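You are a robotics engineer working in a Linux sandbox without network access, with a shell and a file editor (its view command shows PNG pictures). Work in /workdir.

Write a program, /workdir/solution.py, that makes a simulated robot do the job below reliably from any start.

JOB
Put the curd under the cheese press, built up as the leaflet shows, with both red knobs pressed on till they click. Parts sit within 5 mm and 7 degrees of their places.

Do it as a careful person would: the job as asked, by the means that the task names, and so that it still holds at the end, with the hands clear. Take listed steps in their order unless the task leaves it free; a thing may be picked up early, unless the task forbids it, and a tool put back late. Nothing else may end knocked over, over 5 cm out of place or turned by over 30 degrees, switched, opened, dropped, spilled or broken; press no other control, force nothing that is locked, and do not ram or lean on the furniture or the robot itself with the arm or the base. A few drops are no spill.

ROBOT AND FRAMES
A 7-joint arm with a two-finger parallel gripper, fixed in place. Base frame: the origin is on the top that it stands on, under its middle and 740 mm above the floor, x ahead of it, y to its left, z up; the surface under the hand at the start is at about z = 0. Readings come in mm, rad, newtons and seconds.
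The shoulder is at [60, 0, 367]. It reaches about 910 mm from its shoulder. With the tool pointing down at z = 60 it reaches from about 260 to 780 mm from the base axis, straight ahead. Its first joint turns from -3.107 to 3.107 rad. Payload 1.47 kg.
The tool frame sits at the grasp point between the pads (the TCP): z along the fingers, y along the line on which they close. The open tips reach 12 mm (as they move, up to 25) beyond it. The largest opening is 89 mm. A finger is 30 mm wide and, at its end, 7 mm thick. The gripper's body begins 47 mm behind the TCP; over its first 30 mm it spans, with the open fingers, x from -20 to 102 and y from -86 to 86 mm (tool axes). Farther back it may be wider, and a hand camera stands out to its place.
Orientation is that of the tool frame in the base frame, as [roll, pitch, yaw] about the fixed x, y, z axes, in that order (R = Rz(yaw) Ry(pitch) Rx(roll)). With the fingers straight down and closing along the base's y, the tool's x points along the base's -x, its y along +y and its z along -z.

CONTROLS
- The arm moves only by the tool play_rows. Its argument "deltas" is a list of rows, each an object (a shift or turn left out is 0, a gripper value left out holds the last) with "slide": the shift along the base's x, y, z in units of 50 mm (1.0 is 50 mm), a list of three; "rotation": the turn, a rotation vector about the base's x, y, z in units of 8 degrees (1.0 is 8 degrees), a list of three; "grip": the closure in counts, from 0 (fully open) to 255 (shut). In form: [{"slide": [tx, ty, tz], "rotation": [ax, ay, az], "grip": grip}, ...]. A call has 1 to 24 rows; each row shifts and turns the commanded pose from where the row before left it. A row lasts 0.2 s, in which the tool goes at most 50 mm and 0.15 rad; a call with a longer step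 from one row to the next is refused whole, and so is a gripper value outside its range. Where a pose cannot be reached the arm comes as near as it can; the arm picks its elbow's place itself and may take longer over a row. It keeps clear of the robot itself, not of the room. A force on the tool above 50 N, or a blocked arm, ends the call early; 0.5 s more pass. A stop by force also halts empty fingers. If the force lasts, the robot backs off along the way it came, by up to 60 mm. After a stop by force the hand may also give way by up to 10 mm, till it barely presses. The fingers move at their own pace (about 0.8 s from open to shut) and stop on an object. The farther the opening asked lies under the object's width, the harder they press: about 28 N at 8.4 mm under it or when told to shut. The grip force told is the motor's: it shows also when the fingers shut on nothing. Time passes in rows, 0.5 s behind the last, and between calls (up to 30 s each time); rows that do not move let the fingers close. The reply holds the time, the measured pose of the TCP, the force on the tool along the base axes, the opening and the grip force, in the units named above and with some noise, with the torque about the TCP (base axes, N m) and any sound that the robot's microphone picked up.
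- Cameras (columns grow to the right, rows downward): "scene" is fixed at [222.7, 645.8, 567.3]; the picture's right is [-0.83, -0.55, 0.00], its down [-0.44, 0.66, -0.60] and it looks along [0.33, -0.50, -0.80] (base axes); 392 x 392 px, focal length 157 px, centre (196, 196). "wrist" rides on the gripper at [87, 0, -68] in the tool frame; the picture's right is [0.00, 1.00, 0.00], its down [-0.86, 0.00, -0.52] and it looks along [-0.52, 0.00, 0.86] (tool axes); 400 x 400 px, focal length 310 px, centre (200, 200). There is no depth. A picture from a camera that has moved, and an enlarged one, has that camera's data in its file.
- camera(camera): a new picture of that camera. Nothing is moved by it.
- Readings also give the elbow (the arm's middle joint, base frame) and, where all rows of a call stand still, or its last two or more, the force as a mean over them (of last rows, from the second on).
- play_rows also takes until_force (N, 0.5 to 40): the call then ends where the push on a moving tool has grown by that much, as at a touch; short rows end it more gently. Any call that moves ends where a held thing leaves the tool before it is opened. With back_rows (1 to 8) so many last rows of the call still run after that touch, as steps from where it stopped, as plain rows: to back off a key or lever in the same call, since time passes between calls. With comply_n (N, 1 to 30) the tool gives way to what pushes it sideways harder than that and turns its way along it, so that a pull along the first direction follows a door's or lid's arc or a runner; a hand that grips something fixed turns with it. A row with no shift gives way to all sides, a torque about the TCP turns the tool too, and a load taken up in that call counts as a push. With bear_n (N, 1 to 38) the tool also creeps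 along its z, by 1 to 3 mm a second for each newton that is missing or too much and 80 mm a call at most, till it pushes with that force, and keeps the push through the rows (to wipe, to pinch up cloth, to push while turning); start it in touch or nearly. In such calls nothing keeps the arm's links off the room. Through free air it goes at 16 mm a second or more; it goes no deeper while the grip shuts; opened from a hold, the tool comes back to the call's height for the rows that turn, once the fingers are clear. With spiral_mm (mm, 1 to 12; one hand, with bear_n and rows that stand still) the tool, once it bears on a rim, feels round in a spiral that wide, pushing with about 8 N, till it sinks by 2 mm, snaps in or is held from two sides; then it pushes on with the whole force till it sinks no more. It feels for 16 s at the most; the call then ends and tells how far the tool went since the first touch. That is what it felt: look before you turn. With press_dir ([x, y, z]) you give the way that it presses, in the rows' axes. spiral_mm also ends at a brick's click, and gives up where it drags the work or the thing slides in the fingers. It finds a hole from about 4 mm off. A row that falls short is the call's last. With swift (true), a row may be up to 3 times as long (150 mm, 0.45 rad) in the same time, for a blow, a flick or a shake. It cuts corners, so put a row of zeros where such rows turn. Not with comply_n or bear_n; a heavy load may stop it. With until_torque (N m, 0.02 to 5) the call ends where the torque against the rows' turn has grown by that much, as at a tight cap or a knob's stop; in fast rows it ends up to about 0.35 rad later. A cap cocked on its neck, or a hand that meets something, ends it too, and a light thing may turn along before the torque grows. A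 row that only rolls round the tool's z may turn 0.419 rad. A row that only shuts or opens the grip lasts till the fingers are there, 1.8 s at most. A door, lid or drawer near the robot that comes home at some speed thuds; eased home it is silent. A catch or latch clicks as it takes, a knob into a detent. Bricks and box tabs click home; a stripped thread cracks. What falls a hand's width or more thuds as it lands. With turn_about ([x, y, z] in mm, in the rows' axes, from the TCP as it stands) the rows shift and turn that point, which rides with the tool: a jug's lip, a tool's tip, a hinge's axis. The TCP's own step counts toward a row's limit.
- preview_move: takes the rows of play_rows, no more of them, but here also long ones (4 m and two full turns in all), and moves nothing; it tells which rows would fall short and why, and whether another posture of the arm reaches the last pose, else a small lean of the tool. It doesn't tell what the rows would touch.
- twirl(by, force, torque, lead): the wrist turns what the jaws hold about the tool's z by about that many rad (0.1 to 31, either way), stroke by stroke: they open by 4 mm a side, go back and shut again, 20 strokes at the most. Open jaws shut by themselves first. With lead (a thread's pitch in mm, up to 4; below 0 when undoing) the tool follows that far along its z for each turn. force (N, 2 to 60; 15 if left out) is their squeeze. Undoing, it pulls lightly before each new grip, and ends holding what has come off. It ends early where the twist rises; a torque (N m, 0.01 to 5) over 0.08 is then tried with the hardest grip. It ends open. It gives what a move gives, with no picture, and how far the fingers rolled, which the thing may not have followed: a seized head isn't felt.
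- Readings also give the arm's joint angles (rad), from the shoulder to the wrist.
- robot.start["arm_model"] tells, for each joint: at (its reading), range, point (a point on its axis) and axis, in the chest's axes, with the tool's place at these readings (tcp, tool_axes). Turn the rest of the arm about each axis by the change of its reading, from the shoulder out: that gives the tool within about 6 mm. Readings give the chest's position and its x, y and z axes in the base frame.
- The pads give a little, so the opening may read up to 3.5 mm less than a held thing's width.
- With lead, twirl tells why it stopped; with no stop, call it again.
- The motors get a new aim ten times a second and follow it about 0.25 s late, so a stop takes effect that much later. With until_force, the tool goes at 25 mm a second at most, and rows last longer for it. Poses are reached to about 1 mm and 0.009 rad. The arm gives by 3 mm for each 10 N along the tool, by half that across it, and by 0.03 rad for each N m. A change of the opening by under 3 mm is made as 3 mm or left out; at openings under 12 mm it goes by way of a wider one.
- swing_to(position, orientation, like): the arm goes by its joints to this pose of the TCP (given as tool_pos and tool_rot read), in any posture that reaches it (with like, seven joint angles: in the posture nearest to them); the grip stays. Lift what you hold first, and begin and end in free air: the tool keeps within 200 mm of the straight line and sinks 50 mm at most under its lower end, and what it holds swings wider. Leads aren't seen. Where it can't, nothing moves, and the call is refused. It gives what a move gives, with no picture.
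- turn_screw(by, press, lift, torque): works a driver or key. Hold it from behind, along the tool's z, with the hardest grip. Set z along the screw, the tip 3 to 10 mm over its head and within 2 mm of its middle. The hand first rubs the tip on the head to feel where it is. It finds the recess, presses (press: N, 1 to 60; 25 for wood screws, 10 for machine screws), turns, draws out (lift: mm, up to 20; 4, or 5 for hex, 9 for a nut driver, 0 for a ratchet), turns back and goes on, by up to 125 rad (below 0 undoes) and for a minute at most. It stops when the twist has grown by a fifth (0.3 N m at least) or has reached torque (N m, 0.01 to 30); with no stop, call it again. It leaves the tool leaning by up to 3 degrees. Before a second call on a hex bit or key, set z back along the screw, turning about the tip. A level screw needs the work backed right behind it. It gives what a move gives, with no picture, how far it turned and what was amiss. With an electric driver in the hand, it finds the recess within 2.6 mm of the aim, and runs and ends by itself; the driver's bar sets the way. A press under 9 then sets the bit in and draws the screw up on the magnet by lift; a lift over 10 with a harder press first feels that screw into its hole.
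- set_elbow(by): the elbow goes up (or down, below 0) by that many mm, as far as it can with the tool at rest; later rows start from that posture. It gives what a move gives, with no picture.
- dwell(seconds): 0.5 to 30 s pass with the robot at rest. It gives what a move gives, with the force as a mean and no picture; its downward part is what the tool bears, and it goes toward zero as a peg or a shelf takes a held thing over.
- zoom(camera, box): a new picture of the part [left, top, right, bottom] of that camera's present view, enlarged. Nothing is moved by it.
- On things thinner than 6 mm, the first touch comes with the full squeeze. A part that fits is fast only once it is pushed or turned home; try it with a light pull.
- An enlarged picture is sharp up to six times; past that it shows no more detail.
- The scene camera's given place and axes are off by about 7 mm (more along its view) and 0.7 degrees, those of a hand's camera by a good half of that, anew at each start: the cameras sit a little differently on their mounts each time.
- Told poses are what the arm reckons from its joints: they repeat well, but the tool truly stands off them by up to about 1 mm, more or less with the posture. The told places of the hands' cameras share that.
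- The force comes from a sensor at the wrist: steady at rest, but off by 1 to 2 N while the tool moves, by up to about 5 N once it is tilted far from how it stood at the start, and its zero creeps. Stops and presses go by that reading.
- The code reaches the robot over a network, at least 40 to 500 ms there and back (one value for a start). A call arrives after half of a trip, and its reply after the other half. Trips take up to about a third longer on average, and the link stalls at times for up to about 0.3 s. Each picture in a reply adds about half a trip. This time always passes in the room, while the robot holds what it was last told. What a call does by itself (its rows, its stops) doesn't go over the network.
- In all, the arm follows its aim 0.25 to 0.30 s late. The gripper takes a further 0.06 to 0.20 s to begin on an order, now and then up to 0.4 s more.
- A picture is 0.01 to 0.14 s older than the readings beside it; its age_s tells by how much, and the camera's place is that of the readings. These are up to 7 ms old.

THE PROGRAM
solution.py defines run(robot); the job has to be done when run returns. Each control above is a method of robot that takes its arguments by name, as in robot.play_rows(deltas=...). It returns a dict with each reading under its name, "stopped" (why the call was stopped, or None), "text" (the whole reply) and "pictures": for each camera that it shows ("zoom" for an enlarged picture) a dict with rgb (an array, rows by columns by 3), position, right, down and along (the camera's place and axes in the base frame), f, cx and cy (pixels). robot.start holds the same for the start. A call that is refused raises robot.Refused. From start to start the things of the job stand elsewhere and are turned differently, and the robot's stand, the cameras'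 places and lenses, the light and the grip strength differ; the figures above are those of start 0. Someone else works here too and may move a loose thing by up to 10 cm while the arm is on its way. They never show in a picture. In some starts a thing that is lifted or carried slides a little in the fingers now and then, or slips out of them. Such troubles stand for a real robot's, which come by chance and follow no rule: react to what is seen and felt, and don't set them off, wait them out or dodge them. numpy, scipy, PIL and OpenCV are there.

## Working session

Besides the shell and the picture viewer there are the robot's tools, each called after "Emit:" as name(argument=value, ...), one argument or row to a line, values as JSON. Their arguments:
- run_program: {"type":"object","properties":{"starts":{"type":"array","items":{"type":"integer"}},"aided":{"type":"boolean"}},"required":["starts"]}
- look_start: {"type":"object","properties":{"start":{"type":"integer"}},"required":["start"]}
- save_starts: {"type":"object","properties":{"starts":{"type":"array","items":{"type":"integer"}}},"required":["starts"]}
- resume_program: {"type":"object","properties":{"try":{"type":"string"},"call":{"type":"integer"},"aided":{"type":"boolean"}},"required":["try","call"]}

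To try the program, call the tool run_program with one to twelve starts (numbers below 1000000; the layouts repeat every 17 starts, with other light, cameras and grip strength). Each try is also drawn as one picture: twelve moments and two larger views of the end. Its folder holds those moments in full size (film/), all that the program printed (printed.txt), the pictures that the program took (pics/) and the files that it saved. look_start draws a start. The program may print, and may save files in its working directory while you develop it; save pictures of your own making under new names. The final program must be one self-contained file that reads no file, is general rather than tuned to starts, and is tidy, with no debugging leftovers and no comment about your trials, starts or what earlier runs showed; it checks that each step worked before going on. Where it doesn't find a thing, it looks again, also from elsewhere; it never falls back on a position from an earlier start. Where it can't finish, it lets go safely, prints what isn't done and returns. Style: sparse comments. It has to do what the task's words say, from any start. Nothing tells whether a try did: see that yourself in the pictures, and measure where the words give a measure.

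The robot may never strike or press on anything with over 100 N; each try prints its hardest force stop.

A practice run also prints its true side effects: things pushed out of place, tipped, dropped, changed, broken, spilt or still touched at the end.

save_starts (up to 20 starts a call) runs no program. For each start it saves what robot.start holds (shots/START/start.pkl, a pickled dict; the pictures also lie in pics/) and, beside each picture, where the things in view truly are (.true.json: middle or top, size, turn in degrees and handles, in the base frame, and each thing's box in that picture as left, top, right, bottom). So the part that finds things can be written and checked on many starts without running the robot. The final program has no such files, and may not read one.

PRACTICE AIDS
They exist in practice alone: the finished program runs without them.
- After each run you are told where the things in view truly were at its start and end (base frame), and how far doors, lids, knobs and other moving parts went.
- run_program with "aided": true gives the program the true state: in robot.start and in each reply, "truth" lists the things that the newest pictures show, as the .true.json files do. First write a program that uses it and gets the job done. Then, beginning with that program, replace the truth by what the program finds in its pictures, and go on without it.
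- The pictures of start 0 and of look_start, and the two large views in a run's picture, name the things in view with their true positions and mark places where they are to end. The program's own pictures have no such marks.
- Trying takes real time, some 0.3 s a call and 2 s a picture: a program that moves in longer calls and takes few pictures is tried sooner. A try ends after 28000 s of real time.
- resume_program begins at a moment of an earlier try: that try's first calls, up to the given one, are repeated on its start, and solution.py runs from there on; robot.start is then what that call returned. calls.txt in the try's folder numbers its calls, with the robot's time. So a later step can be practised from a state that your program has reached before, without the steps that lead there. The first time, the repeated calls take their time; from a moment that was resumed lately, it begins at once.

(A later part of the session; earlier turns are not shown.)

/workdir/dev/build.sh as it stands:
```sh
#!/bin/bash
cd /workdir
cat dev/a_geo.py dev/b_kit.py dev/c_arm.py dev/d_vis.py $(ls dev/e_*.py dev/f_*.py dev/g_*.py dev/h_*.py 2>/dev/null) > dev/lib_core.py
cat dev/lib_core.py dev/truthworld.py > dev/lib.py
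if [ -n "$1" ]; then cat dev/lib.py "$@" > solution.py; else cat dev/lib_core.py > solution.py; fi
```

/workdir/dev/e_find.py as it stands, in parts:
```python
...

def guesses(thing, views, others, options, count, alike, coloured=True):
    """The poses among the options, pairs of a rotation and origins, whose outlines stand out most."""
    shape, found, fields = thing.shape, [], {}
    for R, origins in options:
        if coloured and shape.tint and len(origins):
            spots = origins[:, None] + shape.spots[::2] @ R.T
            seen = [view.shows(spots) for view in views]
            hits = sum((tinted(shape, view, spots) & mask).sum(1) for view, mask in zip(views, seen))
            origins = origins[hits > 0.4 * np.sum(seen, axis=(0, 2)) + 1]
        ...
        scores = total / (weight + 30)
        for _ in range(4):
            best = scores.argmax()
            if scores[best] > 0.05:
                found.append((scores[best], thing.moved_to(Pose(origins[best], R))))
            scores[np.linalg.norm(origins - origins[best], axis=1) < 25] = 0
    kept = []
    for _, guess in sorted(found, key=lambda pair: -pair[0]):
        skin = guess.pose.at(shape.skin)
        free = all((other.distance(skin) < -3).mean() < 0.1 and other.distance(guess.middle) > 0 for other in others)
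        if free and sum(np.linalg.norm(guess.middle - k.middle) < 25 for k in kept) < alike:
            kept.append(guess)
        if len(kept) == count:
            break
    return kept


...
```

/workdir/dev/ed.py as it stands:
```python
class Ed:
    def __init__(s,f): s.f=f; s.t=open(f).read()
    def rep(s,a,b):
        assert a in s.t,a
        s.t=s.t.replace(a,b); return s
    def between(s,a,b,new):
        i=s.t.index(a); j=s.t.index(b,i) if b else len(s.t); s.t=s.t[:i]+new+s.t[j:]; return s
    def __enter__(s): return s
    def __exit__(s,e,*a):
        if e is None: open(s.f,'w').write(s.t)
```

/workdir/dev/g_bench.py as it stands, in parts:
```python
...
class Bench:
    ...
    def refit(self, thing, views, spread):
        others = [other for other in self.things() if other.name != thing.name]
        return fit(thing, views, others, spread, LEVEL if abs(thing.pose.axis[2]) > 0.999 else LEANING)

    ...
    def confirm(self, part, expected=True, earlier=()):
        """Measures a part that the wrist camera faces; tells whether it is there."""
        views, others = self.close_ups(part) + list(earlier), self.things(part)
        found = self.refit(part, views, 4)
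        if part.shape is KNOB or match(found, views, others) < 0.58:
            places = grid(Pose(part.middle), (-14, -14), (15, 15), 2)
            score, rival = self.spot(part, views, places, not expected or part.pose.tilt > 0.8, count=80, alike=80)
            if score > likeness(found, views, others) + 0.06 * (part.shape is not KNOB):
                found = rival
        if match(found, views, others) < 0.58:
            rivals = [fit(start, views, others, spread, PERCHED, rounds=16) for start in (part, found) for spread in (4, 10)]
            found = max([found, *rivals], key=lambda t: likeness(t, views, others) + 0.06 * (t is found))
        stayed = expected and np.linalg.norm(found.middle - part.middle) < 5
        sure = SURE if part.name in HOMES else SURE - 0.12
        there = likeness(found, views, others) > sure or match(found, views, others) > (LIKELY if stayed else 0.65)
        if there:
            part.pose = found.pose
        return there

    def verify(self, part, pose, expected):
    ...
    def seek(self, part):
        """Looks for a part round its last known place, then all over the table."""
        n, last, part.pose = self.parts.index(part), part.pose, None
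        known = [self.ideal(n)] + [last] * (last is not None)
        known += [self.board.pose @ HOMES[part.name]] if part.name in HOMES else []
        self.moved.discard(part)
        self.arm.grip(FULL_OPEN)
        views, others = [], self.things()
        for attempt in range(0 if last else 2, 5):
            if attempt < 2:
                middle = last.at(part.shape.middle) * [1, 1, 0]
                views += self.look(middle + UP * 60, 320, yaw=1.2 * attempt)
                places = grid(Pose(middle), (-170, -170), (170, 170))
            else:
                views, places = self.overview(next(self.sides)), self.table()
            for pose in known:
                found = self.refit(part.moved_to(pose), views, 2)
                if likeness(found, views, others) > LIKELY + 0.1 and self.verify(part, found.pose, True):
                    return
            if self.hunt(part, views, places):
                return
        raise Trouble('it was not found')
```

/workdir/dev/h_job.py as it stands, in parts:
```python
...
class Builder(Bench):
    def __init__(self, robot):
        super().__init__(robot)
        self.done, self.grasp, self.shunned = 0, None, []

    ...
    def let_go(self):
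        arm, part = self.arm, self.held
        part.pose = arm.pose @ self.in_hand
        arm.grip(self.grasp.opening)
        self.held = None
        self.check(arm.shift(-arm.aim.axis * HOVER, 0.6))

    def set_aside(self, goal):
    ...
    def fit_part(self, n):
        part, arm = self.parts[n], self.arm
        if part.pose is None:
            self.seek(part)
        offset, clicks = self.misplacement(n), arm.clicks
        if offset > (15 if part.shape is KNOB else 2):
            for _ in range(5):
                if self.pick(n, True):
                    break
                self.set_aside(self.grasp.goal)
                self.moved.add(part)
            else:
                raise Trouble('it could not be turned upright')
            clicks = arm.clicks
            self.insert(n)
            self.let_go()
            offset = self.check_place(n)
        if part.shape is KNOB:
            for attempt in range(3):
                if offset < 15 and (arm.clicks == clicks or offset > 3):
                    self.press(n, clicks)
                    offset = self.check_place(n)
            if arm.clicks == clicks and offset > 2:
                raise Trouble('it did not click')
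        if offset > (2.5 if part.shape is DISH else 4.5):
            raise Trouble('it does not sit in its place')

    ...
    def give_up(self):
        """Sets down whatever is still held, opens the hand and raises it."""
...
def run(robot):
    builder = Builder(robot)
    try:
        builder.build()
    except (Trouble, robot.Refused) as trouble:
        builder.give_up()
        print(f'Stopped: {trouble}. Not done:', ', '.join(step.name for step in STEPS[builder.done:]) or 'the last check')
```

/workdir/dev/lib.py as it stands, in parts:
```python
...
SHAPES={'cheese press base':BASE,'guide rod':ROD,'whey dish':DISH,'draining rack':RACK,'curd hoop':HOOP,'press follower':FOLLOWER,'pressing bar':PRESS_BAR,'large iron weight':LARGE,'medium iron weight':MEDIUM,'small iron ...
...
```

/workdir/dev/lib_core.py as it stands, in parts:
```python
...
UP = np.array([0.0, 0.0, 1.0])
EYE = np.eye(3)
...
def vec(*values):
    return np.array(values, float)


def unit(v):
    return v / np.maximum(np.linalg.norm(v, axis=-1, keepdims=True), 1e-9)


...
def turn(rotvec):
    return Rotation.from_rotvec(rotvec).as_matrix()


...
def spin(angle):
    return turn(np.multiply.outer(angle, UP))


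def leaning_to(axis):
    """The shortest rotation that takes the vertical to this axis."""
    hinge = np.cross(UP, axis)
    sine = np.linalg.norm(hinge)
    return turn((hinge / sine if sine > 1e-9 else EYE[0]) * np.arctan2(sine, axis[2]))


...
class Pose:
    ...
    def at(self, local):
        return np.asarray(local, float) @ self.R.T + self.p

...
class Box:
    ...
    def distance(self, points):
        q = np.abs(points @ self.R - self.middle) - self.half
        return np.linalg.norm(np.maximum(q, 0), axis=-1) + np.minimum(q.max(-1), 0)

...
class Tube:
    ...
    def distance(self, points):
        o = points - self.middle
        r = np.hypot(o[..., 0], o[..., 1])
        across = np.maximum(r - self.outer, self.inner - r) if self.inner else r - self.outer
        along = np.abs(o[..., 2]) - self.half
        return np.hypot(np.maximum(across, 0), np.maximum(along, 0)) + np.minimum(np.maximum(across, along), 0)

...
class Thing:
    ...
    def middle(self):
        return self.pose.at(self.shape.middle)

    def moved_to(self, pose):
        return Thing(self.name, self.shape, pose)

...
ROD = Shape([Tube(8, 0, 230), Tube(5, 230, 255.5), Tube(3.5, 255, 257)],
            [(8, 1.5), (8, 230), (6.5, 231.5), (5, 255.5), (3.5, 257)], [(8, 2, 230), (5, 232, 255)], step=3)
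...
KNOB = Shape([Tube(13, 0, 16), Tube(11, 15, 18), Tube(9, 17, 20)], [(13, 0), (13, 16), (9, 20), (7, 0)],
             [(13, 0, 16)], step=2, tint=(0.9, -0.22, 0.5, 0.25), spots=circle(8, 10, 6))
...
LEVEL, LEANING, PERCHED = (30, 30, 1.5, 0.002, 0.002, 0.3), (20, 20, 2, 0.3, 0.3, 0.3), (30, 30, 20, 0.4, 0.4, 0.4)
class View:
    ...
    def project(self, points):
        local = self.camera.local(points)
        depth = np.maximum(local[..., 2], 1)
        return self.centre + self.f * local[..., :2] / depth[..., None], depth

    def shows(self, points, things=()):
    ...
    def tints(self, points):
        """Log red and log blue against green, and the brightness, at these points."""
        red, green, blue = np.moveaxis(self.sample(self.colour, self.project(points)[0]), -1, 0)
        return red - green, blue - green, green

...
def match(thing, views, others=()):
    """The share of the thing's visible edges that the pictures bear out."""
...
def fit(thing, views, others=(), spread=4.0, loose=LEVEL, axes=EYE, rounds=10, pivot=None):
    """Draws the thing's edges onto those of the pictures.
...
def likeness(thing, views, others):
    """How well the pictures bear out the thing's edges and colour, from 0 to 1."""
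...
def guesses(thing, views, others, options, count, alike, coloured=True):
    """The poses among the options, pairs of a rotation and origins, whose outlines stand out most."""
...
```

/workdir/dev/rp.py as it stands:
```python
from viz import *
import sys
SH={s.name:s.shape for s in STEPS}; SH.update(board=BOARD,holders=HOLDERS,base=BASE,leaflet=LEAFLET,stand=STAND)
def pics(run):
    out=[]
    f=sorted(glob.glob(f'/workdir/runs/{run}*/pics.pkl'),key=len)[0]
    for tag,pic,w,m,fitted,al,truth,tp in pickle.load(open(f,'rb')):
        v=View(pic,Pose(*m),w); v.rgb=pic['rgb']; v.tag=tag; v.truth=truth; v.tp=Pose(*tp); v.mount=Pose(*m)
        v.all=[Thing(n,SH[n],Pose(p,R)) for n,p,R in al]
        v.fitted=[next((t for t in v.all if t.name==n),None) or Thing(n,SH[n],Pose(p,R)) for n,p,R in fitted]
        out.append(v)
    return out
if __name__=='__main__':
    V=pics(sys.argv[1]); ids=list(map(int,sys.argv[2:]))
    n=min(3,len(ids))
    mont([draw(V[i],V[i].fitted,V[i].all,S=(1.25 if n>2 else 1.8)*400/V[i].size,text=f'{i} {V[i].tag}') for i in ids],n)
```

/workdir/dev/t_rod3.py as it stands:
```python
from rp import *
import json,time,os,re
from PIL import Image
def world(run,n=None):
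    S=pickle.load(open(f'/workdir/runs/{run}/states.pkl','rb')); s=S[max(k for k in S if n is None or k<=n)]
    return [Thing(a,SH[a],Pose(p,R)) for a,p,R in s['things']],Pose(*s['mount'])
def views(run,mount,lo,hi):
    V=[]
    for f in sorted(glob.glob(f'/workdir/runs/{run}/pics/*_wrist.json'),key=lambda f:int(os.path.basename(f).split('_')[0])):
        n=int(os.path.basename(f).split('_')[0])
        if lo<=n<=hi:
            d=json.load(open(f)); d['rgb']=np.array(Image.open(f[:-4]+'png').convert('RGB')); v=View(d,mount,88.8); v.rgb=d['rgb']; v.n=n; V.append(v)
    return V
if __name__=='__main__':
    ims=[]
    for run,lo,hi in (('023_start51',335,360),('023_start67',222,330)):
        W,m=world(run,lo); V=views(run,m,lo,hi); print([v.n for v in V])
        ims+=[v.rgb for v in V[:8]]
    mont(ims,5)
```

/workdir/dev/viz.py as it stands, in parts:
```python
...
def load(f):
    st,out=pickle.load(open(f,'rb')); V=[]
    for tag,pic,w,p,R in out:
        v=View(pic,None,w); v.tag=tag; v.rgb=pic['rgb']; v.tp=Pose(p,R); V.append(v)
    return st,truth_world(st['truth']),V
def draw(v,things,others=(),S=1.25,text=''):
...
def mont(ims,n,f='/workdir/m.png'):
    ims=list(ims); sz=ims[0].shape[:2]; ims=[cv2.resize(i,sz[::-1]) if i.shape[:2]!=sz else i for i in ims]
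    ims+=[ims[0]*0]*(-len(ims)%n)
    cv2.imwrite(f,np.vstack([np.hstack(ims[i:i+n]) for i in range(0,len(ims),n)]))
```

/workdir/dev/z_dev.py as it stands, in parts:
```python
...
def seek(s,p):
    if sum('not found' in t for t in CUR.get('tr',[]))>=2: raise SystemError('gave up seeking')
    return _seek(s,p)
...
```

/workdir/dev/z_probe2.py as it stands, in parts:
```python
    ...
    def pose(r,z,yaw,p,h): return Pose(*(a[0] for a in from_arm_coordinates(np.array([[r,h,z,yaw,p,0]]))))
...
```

View /workdir/m.png

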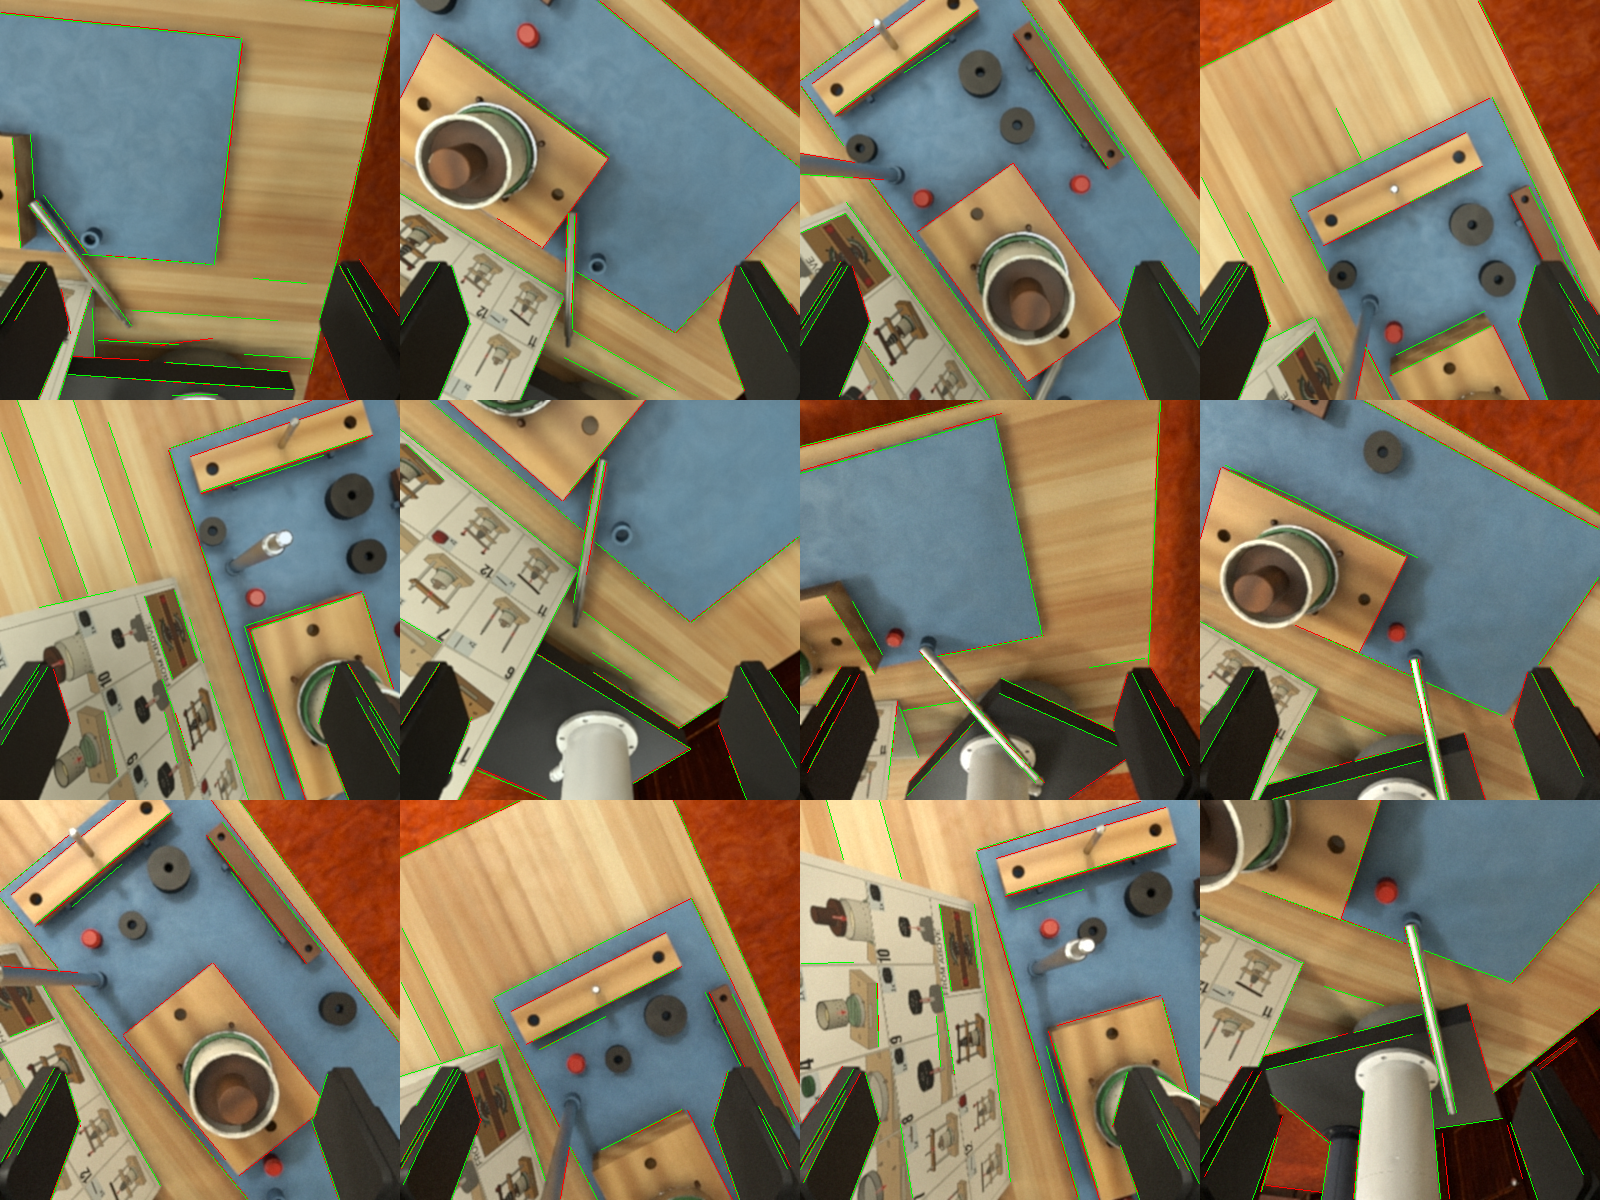

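```bash
cd /workdir/dev; cat > t_rod5.py <<'E'
from t_rod3 import *
def straight_edges(view):
    blue = np.clip(95 * (view.colour[..., 2] - 3), 0, 255).astype(np.uint8)
    found = cv2.createLineSegmentDetector().detect(blue)[0]
    ends = np.zeros((0, 2, 2)) if found is None else found.reshape(-1, 2, 2)
    ends = ends[np.linalg.norm(ends[:, 0] - ends[:, 1], axis=1) > 40]
    return np.pad((ends - view.centre) / view.f, ((0, 0), (0, 0), (0, 1)), constant_values=1) @ view.camera.R.T

def fallen_rods(views, others):
    edges = {view: straight_edges(view) for view in views}
    for a, b in itertools.combinations(views, 2):
        for rays, other in itertools.product(edges[a], edges[b]):
            normal = unit(np.cross(*other))
            ends = a.camera.p + rays * ((b.camera.p - a.camera.p) @ normal / (rays @ normal + 1e-9))[:, None]
            length = np.linalg.norm(ends[1] - ends[0])
            if not (50 < length < 265 and -5 < ends[:, 2].min() and ends[:, 2].max() < 280 and ends[:,2].min()<150): continue
            uv, own = b.project(ends)[0], b.project(b.camera.p + 100 * other)[0]
            shares = np.sort((uv - own[0]) @ (own[1] - own[0]) / np.sum((own[1] - own[0]) ** 2))
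            if min(shares[1], 1) - max(shares[0], 0) < 0.5 * min(1, shares[1] - shares[0]): continue
            line = np.linspace(*ends, 8)
            if np.mean(np.min([t.distance(line) for t in others],axis=0)>2)<0.7: continue
            axis = unit(ends[1] - ends[0])
            for start, R in ((ends[0], leaning_to(axis)), (ends[1], leaning_to(-axis))):
                local = np.array(list(itertools.product((-6, 0, 6), (-6, 0, 6), np.arange(length - 262, 6, 8))))
                origins = start + local @ R.T
                lowest = origins[:, 2] + min(0, 257 * R[2, 2])
                yield R, origins[(lowest > -2) & (lowest < 75)]
if __name__=='__main__':
  ims=[]
  for run,sets in (('023_start51',[(288,337),(380,396),(450,469),(509,527),(574,591)]),('023_start67',[(259,321),(392,410),(475,502),(558,583),(633,657)])):
    W,m=world(run,260 if '51' in run else 230); W=[t for t in W if t.name!='first guide rod']
    for lo,hi in sets:
        V=views(run,m,lo,hi); t0=time.time(); O=list(fallen_rods(V,W)); t1=time.time()
        part=Thing('r',ROD); G=guesses(part,V,W,O,12,4); t2=time.time(); res=[]
        for g in G:
            near=[v for v in V if v.shows(g.pose.at(ROD.skin)).mean()>0.15]
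            f=fit(g,near,W,4,PERCHED,rounds=10); res.append((likeness(f,near,W),f,near))
        res.sort(key=lambda r:-r[0]); print(run,lo,len(O),round(t1-t0,1),round(t2-t1,1),round(time.time()-t2,1),[(round(s,2),f.middle.round().tolist(),round(np.degrees(f.pose.tilt))) for s,f,_ in res[:3]])
        if res:
            s,f,near=res[0]; ims.append(draw(near[0],[f],W,S=1,text=f'{s:.2f}'))
            sp=f.pose.at(np.outer(np.linspace(10,220,12),UP))
            for v in near[:3]:
                r,b,g=v.tints(sp[v.shows(sp,W)]); print('     ',np.percentile(r,[15,85]),np.percentile(b,[15,85]),np.percentile(g,[15,85]))
  mont(ims,5)
E
python t_rod5.py
```

```text
023_start51 288 40 0.1 0.3 0.3 [(np.float64(0.42), [103.0, 59.0, -9.0], 95), (np.float64(0.42), [104.0, 61.0, -8.0], 83), (np.float64(0.41), [111.0, 32.0, -0.0], 81)]
      [0.12 0.15] [-0.36 -0.31] [4.41 4.5 ]
      [0.14 0.15] [-0.38 -0.36] [4.44 4.49]
023_start51 380 244 0.6 2.5 0.5 [(np.float64(0.55), [577.0, 585.0, 79.0], 112), (np.float64(0.54), [174.0, -105.0, 91.0], 124), (np.float64(0.48), [158.0, -127.0, 74.0], 123)]
      [0.2  0.21] [-0.36 -0.35] [4.97 5.01]
      [0.2  0.21] [-0.35 -0.34] [5.02 5.05]
023_start51 450 184 0.5 2.1 0.7 [(np.float64(0.69), [287.0, 428.0, 9.0], 90), (np.float64(0.63), [588.0, 77.0, 55.0], 88), (np.float64(0.4), [583.0, 571.0, 69.0], 124)]Traceback (most recent call last):
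  File "/workdir/dev/t_rod5.py", line 43, in <module>
    r,b,g=v.tints(sp[v.shows(sp,W)]); print('     ',np.percentile(r,[15,85]),np.percentile(b,[15,85]),np.percentile(g,[15,85]))
                                                    ~~~~~~~~~~~~~^^^^^^^^^^^
    return _quantile_unchecked(
        a, q, axis, out, overwrite_input, method, keepdims, weights)
    return _ureduce(a,
                    func=_quantile_ureduce_func,
    ...<5 lines>...
                    overwrite_input=overwrite_input,
                    method=method)
    r = func(a, **kwargs)
    result = _quantile(arr,
                       quantiles=q,
    ...<2 lines>...
                       out=out,
                       weights=wgt)
    slices_having_nans = np.isnan(arr[-1, ...])
                                  ~~~^^^^^^^^^
IndexError: index -1 is out of bounds for axis 0 with size 0
```

View /workdir/m.png

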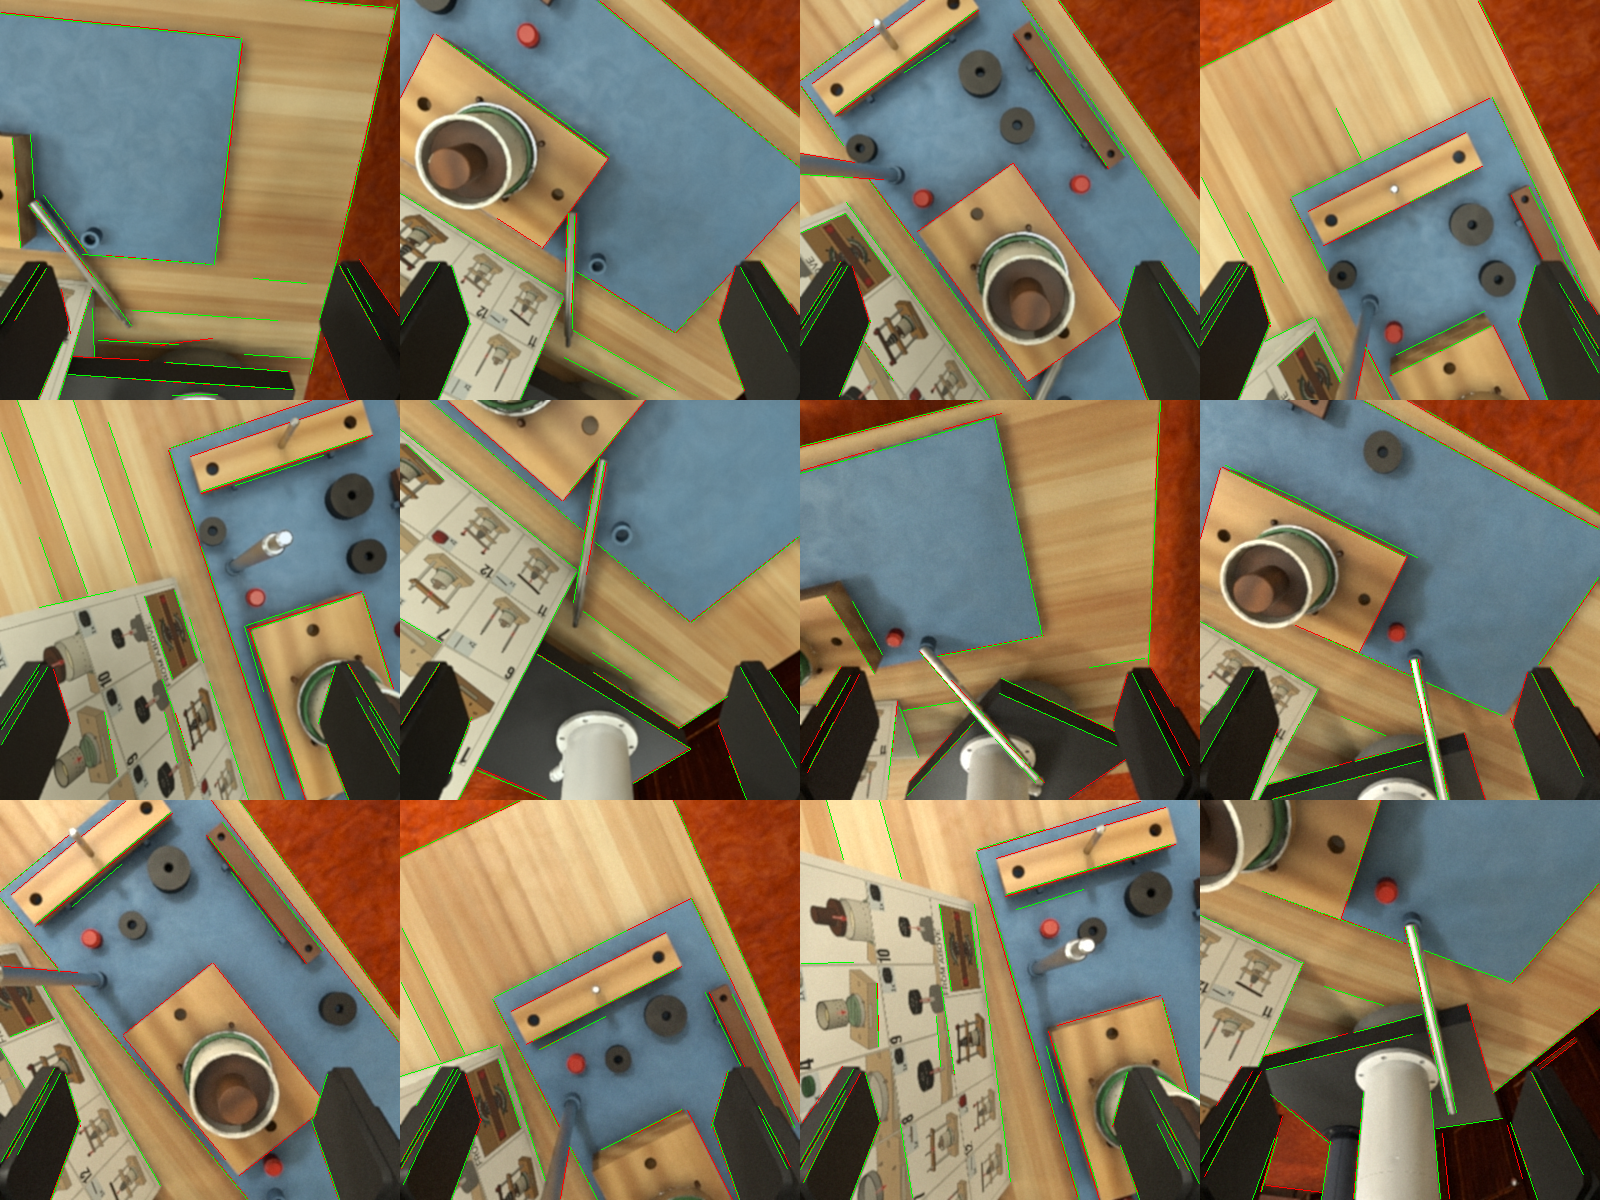

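```bash
cd /workdir/dev; cat > t_rod6.py <<'E'
from t_rod5 import *
for run,sets in (('023_start51',[(337,337),(380,396),(450,469),(509,527),(574,591)]),('023_start67',[(259,321),(392,410),(475,502),(558,583),(633,657)])):
    P=pickle.load(open(f'/workdir/runs/{run}/pics.pkl','rb'))
    T=[t for p in P for t in (p[6] or []) if 'rod' in t['name'] and t['tilt']>20]; t=T[len(T)//2]; print(t)
    W,m=world(run,260 if '51' in run else 230); W=[x for x in W if x.name!='first guide rod']
    V=views(run,m,sets[0][0],sets[-1][1]); best=(0,)
    for yaw in np.arange(0,6.28,0.02):
        R=spin(yaw)@turn(np.radians(t['tilt'])*EYE[0]); g=Thing('r',ROD,Pose(vec(*t['centre'])-R@ROD.middle,R)); best=max(best,(match(g,V[:8],W),g),key=lambda a:a[0])
    g=fit(best[1],V,W,2,PERCHED); print(best[0],match(g,V,W),g.middle,np.degrees(g.pose.tilt),g.pose.p,g.pose.axis)
    sp=g.pose.at(np.outer(np.linspace(10,220,12),UP))
    for v in V:
        s=v.shows(sp,W)
        if s.sum()>4: r,b,gg=v.tints(sp[s]); print('     ',v.n,round(match(g,[v],W),2),np.percentile(r,[15,85]),np.percentile(b,[15,85]),np.percentile(gg,[15,85]))
E
python t_rod6.py
```

```text
{'name': 'guide rod', 'centre': [255.0, 191.0, 19.0], 'size': [16.0, 16.0, 257.0], 'yaw': -69.0, 'tilt': 96, 'foot_top_z': [-6.0, 44.0]}
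0.2522522140190322 0.25350098499526713 [257.1  190.81  18.38] 94.20244078830191 [365.36 259.39  27.79] [-0.84 -0.53 -0.07]
      337 0.19 [-0.01  0.05] [-0.15 -0.05] [5.03 5.52]
      380 0.32 [-0.01  0.05] [-0.16 -0.09] [4.9  5.02]
      383 0.27 [0.01 0.04] [-0.12 -0.09] [4.83 5.16]
      396 0.18 [0.02 0.03] [-0.14 -0.11] [4.88 5.21]
      450 0.28 [-0.    0.05] [-0.16 -0.1 ] [5.   5.18]
      453 0.3 [0.02 0.03] [-0.14 -0.11] [4.92 5.11]
      469 0.13 [-0.01  0.04] [-0.15 -0.02] [5.12 5.57]
      509 0.32 [-0.01  0.04] [-0.15 -0.09] [4.97 5.29]
      512 0.25 [0.01 0.02] [-0.12 -0.1 ] [5.01 5.16]
      527 0.14 [-0.02  0.03] [-0.12 -0.02] [5.09 5.53]
      574 0.35 [-0.01  0.06] [-0.16 -0.09] [4.9  5.02]
      578 0.33 [0.01 0.04] [-0.14 -0.1 ] [4.95 5.07]
      581 0.34 [0.01 0.03] [-0.13 -0.11] [5.11 5.21]
      591 0.13 [0.02 0.03] [-0.13 -0.12] [4.88 5.21]
{'name': 'guide rod', 'centre': [149.0, -78.0, 101.0], 'size': [16.0, 16.0, 257.0], 'yaw': 28.0, 'tilt': 59, 'foot_top_z': [25.0, 176.0]}
0.28009871433522626 0.27314379073056017 [147.84 -77.55  96.37] 56.23872639626475 [254.53 -83.1   24.95] [-0.83  0.04  0.56]
      259 0.19 [0.01 0.04] [-0.11 -0.08] [5.09 5.55]
      321 0.31 [0.03 0.09] [-0.16 -0.09] [5.14 5.23]
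      392 0.3 [0.04 0.06] [-0.17 -0.12] [4.97 5.33]
      397 0.21 [0.02 0.03] [-0.08 -0.07] [5.47 5.51]
      410 0.25 [0.02 0.03] [-0.09 -0.08] [5.4  5.47]
      475 0.46 [0.05 0.06] [-0.17 -0.12] [4.93 5.06]
      479 0.18 [0.01 0.03] [-0.08 -0.05] [5.44 5.59]
      502 0.19 [0.05 0.08] [-0.19 -0.12] [4.87 5.03]
      558 0.35 [0.05 0.07] [-0.2  -0.13] [4.92 5.04]
      562 0.16 [0.01 0.02] [-0.09 -0.05] [5.39 5.59]
      583 0.2 [0.01 0.08] [-0.16 -0.06] [4.85 5.53]
      633 0.4 [0.05 0.09] [-0.21 -0.13] [4.83 4.96]
      644 0.33 [0.01 0.03] [-0.08 -0.05] [5.48 5.59]
      657 0.3 [0.01 0.06] [-0.14 -0.06] [5.18 5.54]
```

```bash
cd /workdir/dev; cat > e1.py <<'E'
from ed import Ed
with Ed('e_find.py') as e:
    e.rep('''def guesses(thing, views''','''def has_room(thing, others):
    skin = thing.pose.at(thing.shape.skin)
    return all((other.distance(skin) < -3).mean() < 0.1 and other.distance(thing.middle) > 0 for other in others)


def guesses(thing, views''')
    e.rep('''        skin = guess.pose.at(shape.skin)
        free = all((other.distance(skin) < -3).mean() < 0.1 and other.distance(guess.middle) > 0 for other in others)
        if free and sum(''','''        if has_room(guess, others) and sum(''')
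with Ed('g_bench.py') as e:
    e.rep('''        if there:
            part.pose = found.pose
        return there
''','''        if not there or not (stayed or has_room(found, others)):
            return False
        part.pose = found.pose
        return True
''')
    e.rep('''            for pose in known:
                found = self.refit(part.moved_to(pose), views, 2)
''','''            if not views:
                continue
            for pose in known:
                found = self.refit(part.moved_to(pose), views, 2)
''')
with Ed('h_job.py') as e:
    e.rep("self.done, self.grasp, self.shunned = 0, None, []","self.done, self.grasp, self.dropped, self.shunned = 0, None, None, []")
    e.rep('''        if offset > (15 if part.shape is KNOB else 2):
''','''        if offset > (15 if part.shape is KNOB else 2) or part is self.dropped:
            self.dropped = None
''')
    e.rep('''            self.held = None
            self.seek(part)
''','''            self.held, self.dropped = None, part
            self.seek(part)
''')
    e.rep("    except (Trouble, robot.Refused) as trouble:\n        builder.give_up()","    except Exception as trouble:\n        builder.give_up()")
E
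PYTHONPATH=. python e1.py; cat > t_room.py <<'E'
from rp import *
for run in ('023_start56','023_start60','023_start61','020_start35','020_start44'):
    for i,v in enumerate(pics(run)):
        if v.tag=='confirm' and v.fitted and v.truth:
            t=v.fitted[0]; O=[o for o in v.all if o.name!=t.name]
            L=[x for x in v.truth if SHAPES.get(x['name']) is t.shape]
            err=min([np.linalg.norm(t.middle-x['centre']) for x in L]+[999])
            if not has_room(t,O): print(run,i,t.name,'no room, err',round(err),[(o.name,round((o.distance(t.pose.at(t.shape.skin))<-3).mean(),2),round(float(o.distance(t.middle)),1)) for o in O if not has_room(t,[o])])
            elif err>20: print(run,i,t.name,'ROOM, err',round(err))
E
./build.sh dev/z_dev.py; python t_room.py
```

```text
023_start56 10 curd hoop no room, err 234 [('base', np.float64(0.22), 17.6)]
023_start56 11 curd hoop no room, err 234 [('base', np.float64(0.22), 17.6)]
023_start56 12 curd hoop ROOM, err 245
023_start56 13 curd hoop ROOM, err 239
023_start56 14 curd hoop ROOM, err 239
023_start56 15 curd hoop no room, err 312 [('leaflet', np.float64(0.01), -2.6)]
023_start56 16 curd hoop ROOM, err 241
023_start56 17 curd hoop ROOM, err 241
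023_start56 18 curd hoop ROOM, err 265
023_start56 19 curd hoop no room, err 236 [('base', np.float64(0.47), 5.5), ('draining rack', np.float64(0.0), -0.4)]
023_start56 20 curd hoop ROOM, err 251
023_start56 27 follower ROOM, err 64
023_start61 2 whey dish ROOM, err 142
023_start61 3 whey dish ROOM, err 55
```

```bash
cd /workdir/dev; ./build.sh; grep -c "" ../solution.py; grep -n "truth\|pickle\|open(" ../solution.py; python -c "import ast;ast.parse(open('../solution.py').read())"
```

```text
1746
```

Emit:
run_program(
  starts=[102,104,106,108,110,112],
)

```text
start 102: the program ran to its end; ended at 1760 s after 792 calls; force stops 0; side effects: none; picture: runs/024_start102/film.png
truly, at the start (base frame, mm): cheese press base middle [378.0, 384.0, 42.0], turned 90.0 degrees; guide rod middle [312.0, 180.0, 143.0], turned 90.0 degrees; guide rod middle [315.0, 590.0, 143.0], turned 90.0 degrees; whey dish middle [270.0, 74.0, 23.0], turned 80.0 degrees; draining rack middle [574.0, 68.0, 27.0], turned -1.0 degrees; curd hoop middle [409.0, 93.0, 52.0], turned 3.0 degrees; press follower middle [523.0, 292.0, 44.0], turned -105.0 degrees; pressing bar middle [421.0, 719.0, 62.0], turned 180.0 degrees; large iron weight middle [492.0, 628.0, 25.0], turned 90.0 degrees; medium iron weight middle [492.0, 543.0, 23.0], turned 90.0 degrees; small iron weight middle [301.0, 645.0, 22.0], turned 142.0 degrees; top tie bar middle [569.0, 533.0, 31.0], turned 90.0 degrees; rod end knob middle [328.0, 540.0, 24.0], turned 178.0 degrees; rod end knob middle [515.0, 427.0, 24.0], turned 159.0 degrees; cheese press leaflet middle [132.0, 395.0, 133.0], turned 89.0 degrees; dairy board middle [438.0, 384.0, 17.0], turned 90.0 degrees
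truly, at the end (base frame, mm): cheese press base middle [378.0, 384.0, 42.0], turned 90.0 degrees; guide rod middle [378.0, 289.0, 164.0], turned 94.0 degrees; guide rod middle [379.0, 480.0, 164.0], turned 75.0 degrees; whey dish middle [379.0, 384.0, 69.0], turned -154.0 degrees; draining rack middle [379.0, 385.0, 76.0], turned 90.0 degrees; curd hoop middle [379.0, 385.0, 114.0], turned 37.0 degrees; press follower middle [380.0, 386.0, 151.0], turned -85.0 degrees; pressing bar middle [378.0, 385.0, 219.0], turned -90.0 degrees; large iron weight middle [378.0, 386.0, 208.0], turned -81.0 degrees; medium iron weight middle [379.0, 385.0, 228.0], turned 43.0 degrees; small iron weight middle [379.0, 385.0, 245.0], turned 125.0 degrees; top tie bar middle [379.0, 385.0, 274.0], turned -90.0 degrees; rod end knob middle [379.0, 480.0, 291.0], turned -159.0 degrees; rod end knob middle [378.0, 289.0, 291.0], turned -157.0 degrees; cheese press leaflet middle [132.0, 395.0, 133.0], turned 89.0 degrees; dairy board middle [438.0, 384.0, 17.0], turned 90.0 degrees

start 104: the program ran to its end; ended at 783 s after 467 calls; force stops 0; side effects: none; picture: runs/024_start104/film.png
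truly, at the start (base frame, mm): cheese press base middle [506.0, -105.0, 42.0], turned 134.0 degrees; guide rod middle [603.0, -297.0, 143.0], turned 134.0 degrees; guide rod middle [317.0, -3.0, 143.0], turned 134.0 degrees; whey dish middle [716.0, -396.0, 24.0], turned -13.0 degrees; draining rack middle [832.0, -273.0, 27.0], turned 121.0 degrees; curd hoop middle [729.0, -136.0, 52.0], turned 138.0 degrees; press follower middle [656.0, -12.0, 44.0], turned 4.0 degrees; pressing bar middle [301.0, 163.0, 62.0], turned -136.0 degrees; large iron weight middle [433.0, 122.0, 25.0], turned -179.0 degrees; medium iron weight middle [355.0, 75.0, 23.0], turned 64.0 degrees; top tie bar middle [537.0, 135.0, 31.0], turned 134.0 degrees; rod end knob middle [279.0, 239.0, 16.0], turned 89.0 degrees; rod end knob middle [577.0, 158.0, 16.0], turned 146.0 degrees; dairy board middle [549.0, -63.0, 17.0], turned 134.0 degrees
truly, at the end (base frame, mm): cheese press base middle [506.0, -105.0, 42.0], turned 134.0 degrees; guide rod middle [573.0, -173.0, 164.0], turned 145.0 degrees; guide rod middle [440.0, -37.0, 164.0], turned 130.0 degrees; whey dish middle [507.0, -105.0, 69.0], turned 64.0 degrees; draining rack middle [507.0, -105.0, 76.0], turned -45.0 degrees; curd hoop middle [507.0, -104.0, 114.0], turned -178.0 degrees; press follower middle [508.0, -104.0, 151.0], turned -8.0 degrees; pressing bar middle [507.0, -105.0, 219.0], turned 135.0 degrees; large iron weight middle [506.0, -105.0, 208.0], turned 150.0 degrees; medium iron weight middle [507.0, -105.0, 228.0], turned 36.0 degrees; small iron weight middle [506.0, -105.0, 245.0], turned 53.0 degrees; top tie bar middle [507.0, -105.0, 274.0], turned 134.0 degrees; rod end knob middle [440.0,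 -37.0, 291.0], turned -21.0 degrees; dairy board middle [549.0, -63.0, 17.0], turned 134.0 degrees; cheese press leaflet middle [328.0, -301.0, 133.0], turned 123.0 degrees

start 106: the program ran to its end; ended at 832 s after 507 calls; force stops 0; side effects: none; picture: runs/024_start106/film.png
truly, at the start (base frame, mm): cheese press base middle [382.0, 345.0, 42.0], turned 90.0 degrees; guide rod middle [316.0, 140.0, 143.0], turned 90.0 degrees; guide rod middle [319.0, 550.0, 143.0], turned 90.0 degrees; whey dish middle [330.0, 20.0, 24.0], turned -51.0 degrees; draining rack middle [562.0, 7.0, 27.0], turned 126.0 degrees; curd hoop middle [534.0, 162.0, 52.0], turned -54.0 degrees; press follower middle [537.0, 284.0, 44.0], turned 90.0 degrees; pressing bar middle [424.0, 679.0, 62.0], turned 180.0 degrees; large iron weight middle [496.0, 589.0, 25.0], turned 90.0 degrees; medium iron weight middle [495.0, 504.0, 23.0], turned 90.0 degrees; small iron weight middle [618.0, 279.0, 15.0], turned -63.0 degrees; top tie bar middle [573.0, 493.0, 31.0], turned 90.0 degrees; rod end knob middle [511.0, 383.0, 24.0], turned -68.0 degrees; rod end knob middle [271.0, 635.0, 10.0], turned 79.0 degrees; dairy board middle [442.0, 344.0, 17.0], turned 90.0 degrees; cheese press leaflet middle [150.0, 363.0, 133.0], turned 86.0 degrees
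truly, at the end (base frame, mm): cheese press base middle [382.0, 345.0, 42.0], turned 90.0 degrees; whey dish middle [383.0, 346.0, 69.0], turned 37.0 degrees; draining rack middle [383.0, 347.0, 76.0], turned -90.0 degrees; curd hoop middle [383.0, 347.0, 114.0], turned -25.0 degrees; press follower middle [383.0, 348.0, 151.0], turned 106.0 degrees; pressing bar middle [383.0, 345.0, 219.0], turned -90.0 degrees; large iron weight middle [383.0, 346.0, 208.0], turned 69.0 degrees; medium iron weight middle [382.0, 345.0, 228.0], turned 154.0 degrees; small iron weight middle [384.0, 345.0, 245.0], turned -28.0 degrees; top tie bar middle [382.0, 345.0, 274.0], turned -91.0 degrees; rod end knob middle [383.0, 440.0, 291.0], turned 135.0 degrees; cheese press leaflet middle [150.0, 363.0, 133.0], turned 86.0 degrees; dairy board middle [442.0, 344.0, 17.0], turned 90.0 degrees

start 108: the program ran to its end; ended at 1068 s after 703 calls; force stops 0; side effects: none; picture: runs/024_start108/film.png
truly, at the start (base frame, mm): cheese press base middle [447.0, 342.0, 42.0], turned 91.0 degrees; guide rod middle [387.0, 135.0, 143.0], turned 91.0 degrees; guide rod middle [378.0, 545.0, 143.0], turned 91.0 degrees; whey dish middle [345.0, 12.0, 22.0], turned -78.0 degrees; draining rack middle [656.0, 153.0, 27.0], turned 168.0 degrees; curd hoop middle [497.0, 160.0, 52.0], turned -5.0 degrees; press follower middle [642.0, 4.0, 44.0], turned 161.0 degrees; pressing bar middle [480.0, 677.0, 62.0], turned -179.0 degrees; large iron weight middle [554.0, 589.0, 25.0], turned 91.0 degrees; medium iron weight middle [517.0, 522.0, 23.0], turned -179.0 degrees; small iron weight middle [579.0, 370.0, 22.0], turned 43.0 degrees; top tie bar middle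 [634.0, 496.0, 31.0], turned 91.0 degrees; rod end knob middle [457.0, 559.0, 24.0], turned -109.0 degrees; rod end knob middle [316.0, 585.0, 13.0], turned 102.0 degrees
truly, at the end (base frame, mm): cheese press base middle [447.0, 342.0, 42.0], turned 91.0 degrees; whey dish middle [447.0, 340.0, 69.0], turned 21.0 degrees; draining rack middle [449.0, 341.0, 76.0], turned -89.0 degrees; curd hoop middle [448.0, 341.0, 114.0], turned 0.0 degrees; press follower middle [447.0, 342.0, 151.0], turned -157.0 degrees; pressing bar middle [448.0, 343.0, 219.0], turned 91.0 degrees; large iron weight middle [448.0, 342.0, 208.0], turned -6.0 degrees; medium iron weight middle [448.0, 342.0, 228.0], turned 136.0 degrees; small iron weight middle [448.0, 343.0, 245.0], turned 49.0 degrees; top tie bar middle [448.0, 342.0, 274.0], turned -89.0 degrees; rod end knob middle [449.0, 247.0, 291.0], turned -29.0 degrees; rod end knob middle [446.0, 437.0, 291.0], turned -25.0 degrees; cheese press leaflet middle [206.0, 466.0, 133.0], turned 89.0 degrees; dairy board middle [507.0, 343.0, 17.0], turned 91.0 degrees

start 110: the program ran to its end; ended at 938 s after 611 calls; force stops 0; side effects: none; picture: runs/024_start110/film.png
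truly, at the start (base frame, mm): cheese press base middle [448.0, 365.0, 42.0], turned 90.0 degrees; guide rod middle [382.0, 160.0, 143.0], turned 90.0 degrees; guide rod middle [385.0, 570.0, 143.0], turned 90.0 degrees; whey dish middle [466.0, 12.0, 24.0], turned 61.0 degrees; draining rack middle [629.0, -10.0, 27.0], turned -36.0 degrees; curd hoop middle [527.0, 169.0, 52.0], turned 90.0 degrees; press follower middle [645.0, 122.0, 44.0], turned 176.0 degrees; pressing bar middle [491.0, 699.0, 62.0], turned 180.0 degrees; large iron weight middle [549.0, 533.0, 25.0], turned -90.0 degrees; medium iron weight middle [463.0, 576.0, 23.0], turned 79.0 degrees; small iron weight middle [561.0, 293.0, 22.0], turned -17.0 degrees; top tie bar middle [639.0, 513.0, 31.0], turned 90.0 degrees; rod end knob middle [394.0, 642.0, 24.0], turned -41.0 degrees; cheese press leaflet middle [182.0, 385.0, 133.0], turned 82.0 degrees; dairy board middle [508.0, 364.0, 17.0], turned 90.0 degrees
truly, at the end (base frame, mm): cheese press base middle [448.0, 365.0, 42.0], turned 90.0 degrees; guide rod middle [448.0, 270.0, 164.0], turned 98.0 degrees; guide rod middle [449.0, 460.0, 164.0], turned 79.0 degrees; whey dish middle [449.0, 365.0, 69.0], turned 119.0 degrees; draining rack middle [449.0, 365.0, 76.0], turned 90.0 degrees; curd hoop middle [449.0, 365.0, 114.0], turned 112.0 degrees; press follower middle [450.0, 364.0, 151.0], turned -153.0 degrees; pressing bar middle [449.0, 366.0, 219.0], turned -90.0 degrees; large iron weight middle [449.0, 366.0, 208.0], turned -94.0 degrees; medium iron weight middle [450.0, 366.0, 228.0], turned -46.0 degrees; small iron weight middle [450.0, 366.0, 245.0], turned 11.0 degrees; top tie bar middle [449.0, 364.0, 274.0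], turned 89.0 degrees; rod end knob middle [449.0, 460.0, 291.0], turned -45.0 degrees; rod end knob middle [448.0, 270.0, 291.0], turned -70.0 degrees; dairy board middle [508.0, 364.0, 17.0], turned 90.0 degrees; cheese press leaflet middle [182.0, 385.0, 133.0], turned 82.0 degrees

start 112: the program ran to its end; ended at 983 s after 585 calls; force stops 0; side effects: none; picture: runs/024_start112/film.png
truly, at the start (base frame, mm): cheese press base middle [350.0, -369.0, 42.0], turned 88.0 degrees; guide rod middle [278.0, -572.0, 143.0], turned 88.0 degrees; guide rod middle [292.0, -162.0, 143.0], turned 88.0 degrees; whey dish middle [327.0, -745.0, 24.0], turned 44.0 degrees; draining rack middle [552.0, -600.0, 27.0], turned -1.0 degrees; curd hoop middle [382.0, -579.0, 52.0], turned 80.0 degrees; press follower middle [534.0, -403.0, 44.0], turned -42.0 degrees; pressing bar middle [401.0, -35.0, 62.0], turned 178.0 degrees; large iron weight middle [470.0, -128.0, 25.0], turned 88.0 degrees; medium iron weight middle [479.0, -265.0, 23.0], turned -157.0 degrees; small iron weight middle [557.0, -63.0, 22.0], turned 8.0 degrees; top tie bar middle [545.0, -225.0, 31.0], turned 88.0 degrees; rod end knob middle [410.0, -107.0, 24.0], turned -153.0 degrees; dairy board middle [410.0, -371.0, 17.0], turned 88.0 degrees; cheese press leaflet middle [64.0, -369.0, 133.0], turned 92.0 degrees
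truly, at the end (base frame, mm): cheese press base middle [350.0, -369.0, 42.0], turned 88.0 degrees; guide rod middle [353.0, -274.0, 164.0], turned 82.0 degrees; whey dish middle [353.0, -369.0, 69.0], turned -74.0 degrees; draining rack middle [353.0, -370.0, 76.0], turned -94.0 degrees; curd hoop middle [353.0, -369.0, 114.0], turned 44.0 degrees; press follower middle [353.0, -369.0, 151.0], turned -53.0 degrees; pressing bar middle [350.0, -370.0, 219.0], turned 88.0 degrees; large iron weight middle [351.0, -369.0, 208.0], turned 59.0 degrees; medium iron weight middle [350.0, -369.0, 228.0], turned -177.0 degrees; small iron weight middle [351.0, -370.0, 245.0], turned -33.0 degrees; top tie bar middle [350.0, -368.0, 274.0], turned 88.0 degrees; rod end knob middle [353.0, -274.0, 291.0], turned -43.0 degrees; dairy board middle [410.0, -371.0, 17.0], turned 88.0 degrees; cheese press leaflet middle [64.0, -369.0, 133.0], turned 92.0 degrees
```

```bash
cd /workdir; ls runs/024_start104/film; cat runs/024_start*/printed.txt; cat > dev/ends.py <<'E'
import sys,glob,os,cv2,numpy as np
ims=[]
for d in sorted(glob.glob(f'/workdir/runs/{sys.argv[1]}_start*')):
    Z=sorted(glob.glob(d+'/pics/*_zoom.png'),key=lambda f:int(os.path.basename(f).split('_')[0]))[-2:]
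    row=[cv2.resize(cv2.imread(f),(220,220)) for f in Z]; cv2.putText(row[0],d.split('start')[1],(3,16),0,0.6,(0,255,255),2); ims.append(np.hstack(row))
ims+=[ims[0]*0]*(-len(ims)%3)
cv2.imwrite('/workdir/m.png',np.vstack([np.hstack(ims[i:i+3]) for i in range(0,len(ims),3)]))
E
python dev/ends.py 024; awk '{t=$2; if (t-p>12) print $1,p,"->",t,$4; p=t}' runs/024_start102/calls.txt | tr '\n' ';'
```

```text
00_0s.png
01_23s.png
02_85s.png
03_108s.png
04_152s.png
05_192s.png
06_268s.png
07_335s.png
08_460s.png
09_567s.png
10_737s.png
11_783s.png
23 37.0 -> 70.0 play_rows;238 437.1 -> 464.5 play_rows;247 476.8 -> 504.3 play_rows;269 543.4 -> 567.6 play_rows;279 581.0 -> 613.2 play_rows;288 625.5 -> 657.7 play_rows;323 714.3 -> 747.3 play_rows;333 761.0 -> 793.1 play_rows;351 820.0 -> 852.1 play_rows;388 909.8 -> 942.1 play_rows;406 965.7 -> 997.9 play_rows;416 1011.7 -> 1044.0 play_rows;438 1074.1 -> 1106.3 play_rows;454 1128.4 -> 1160.5 play_rows;466 1179.7 -> 1212.0 play_rows;471 1214.9 -> 1229.4 play_rows;
```

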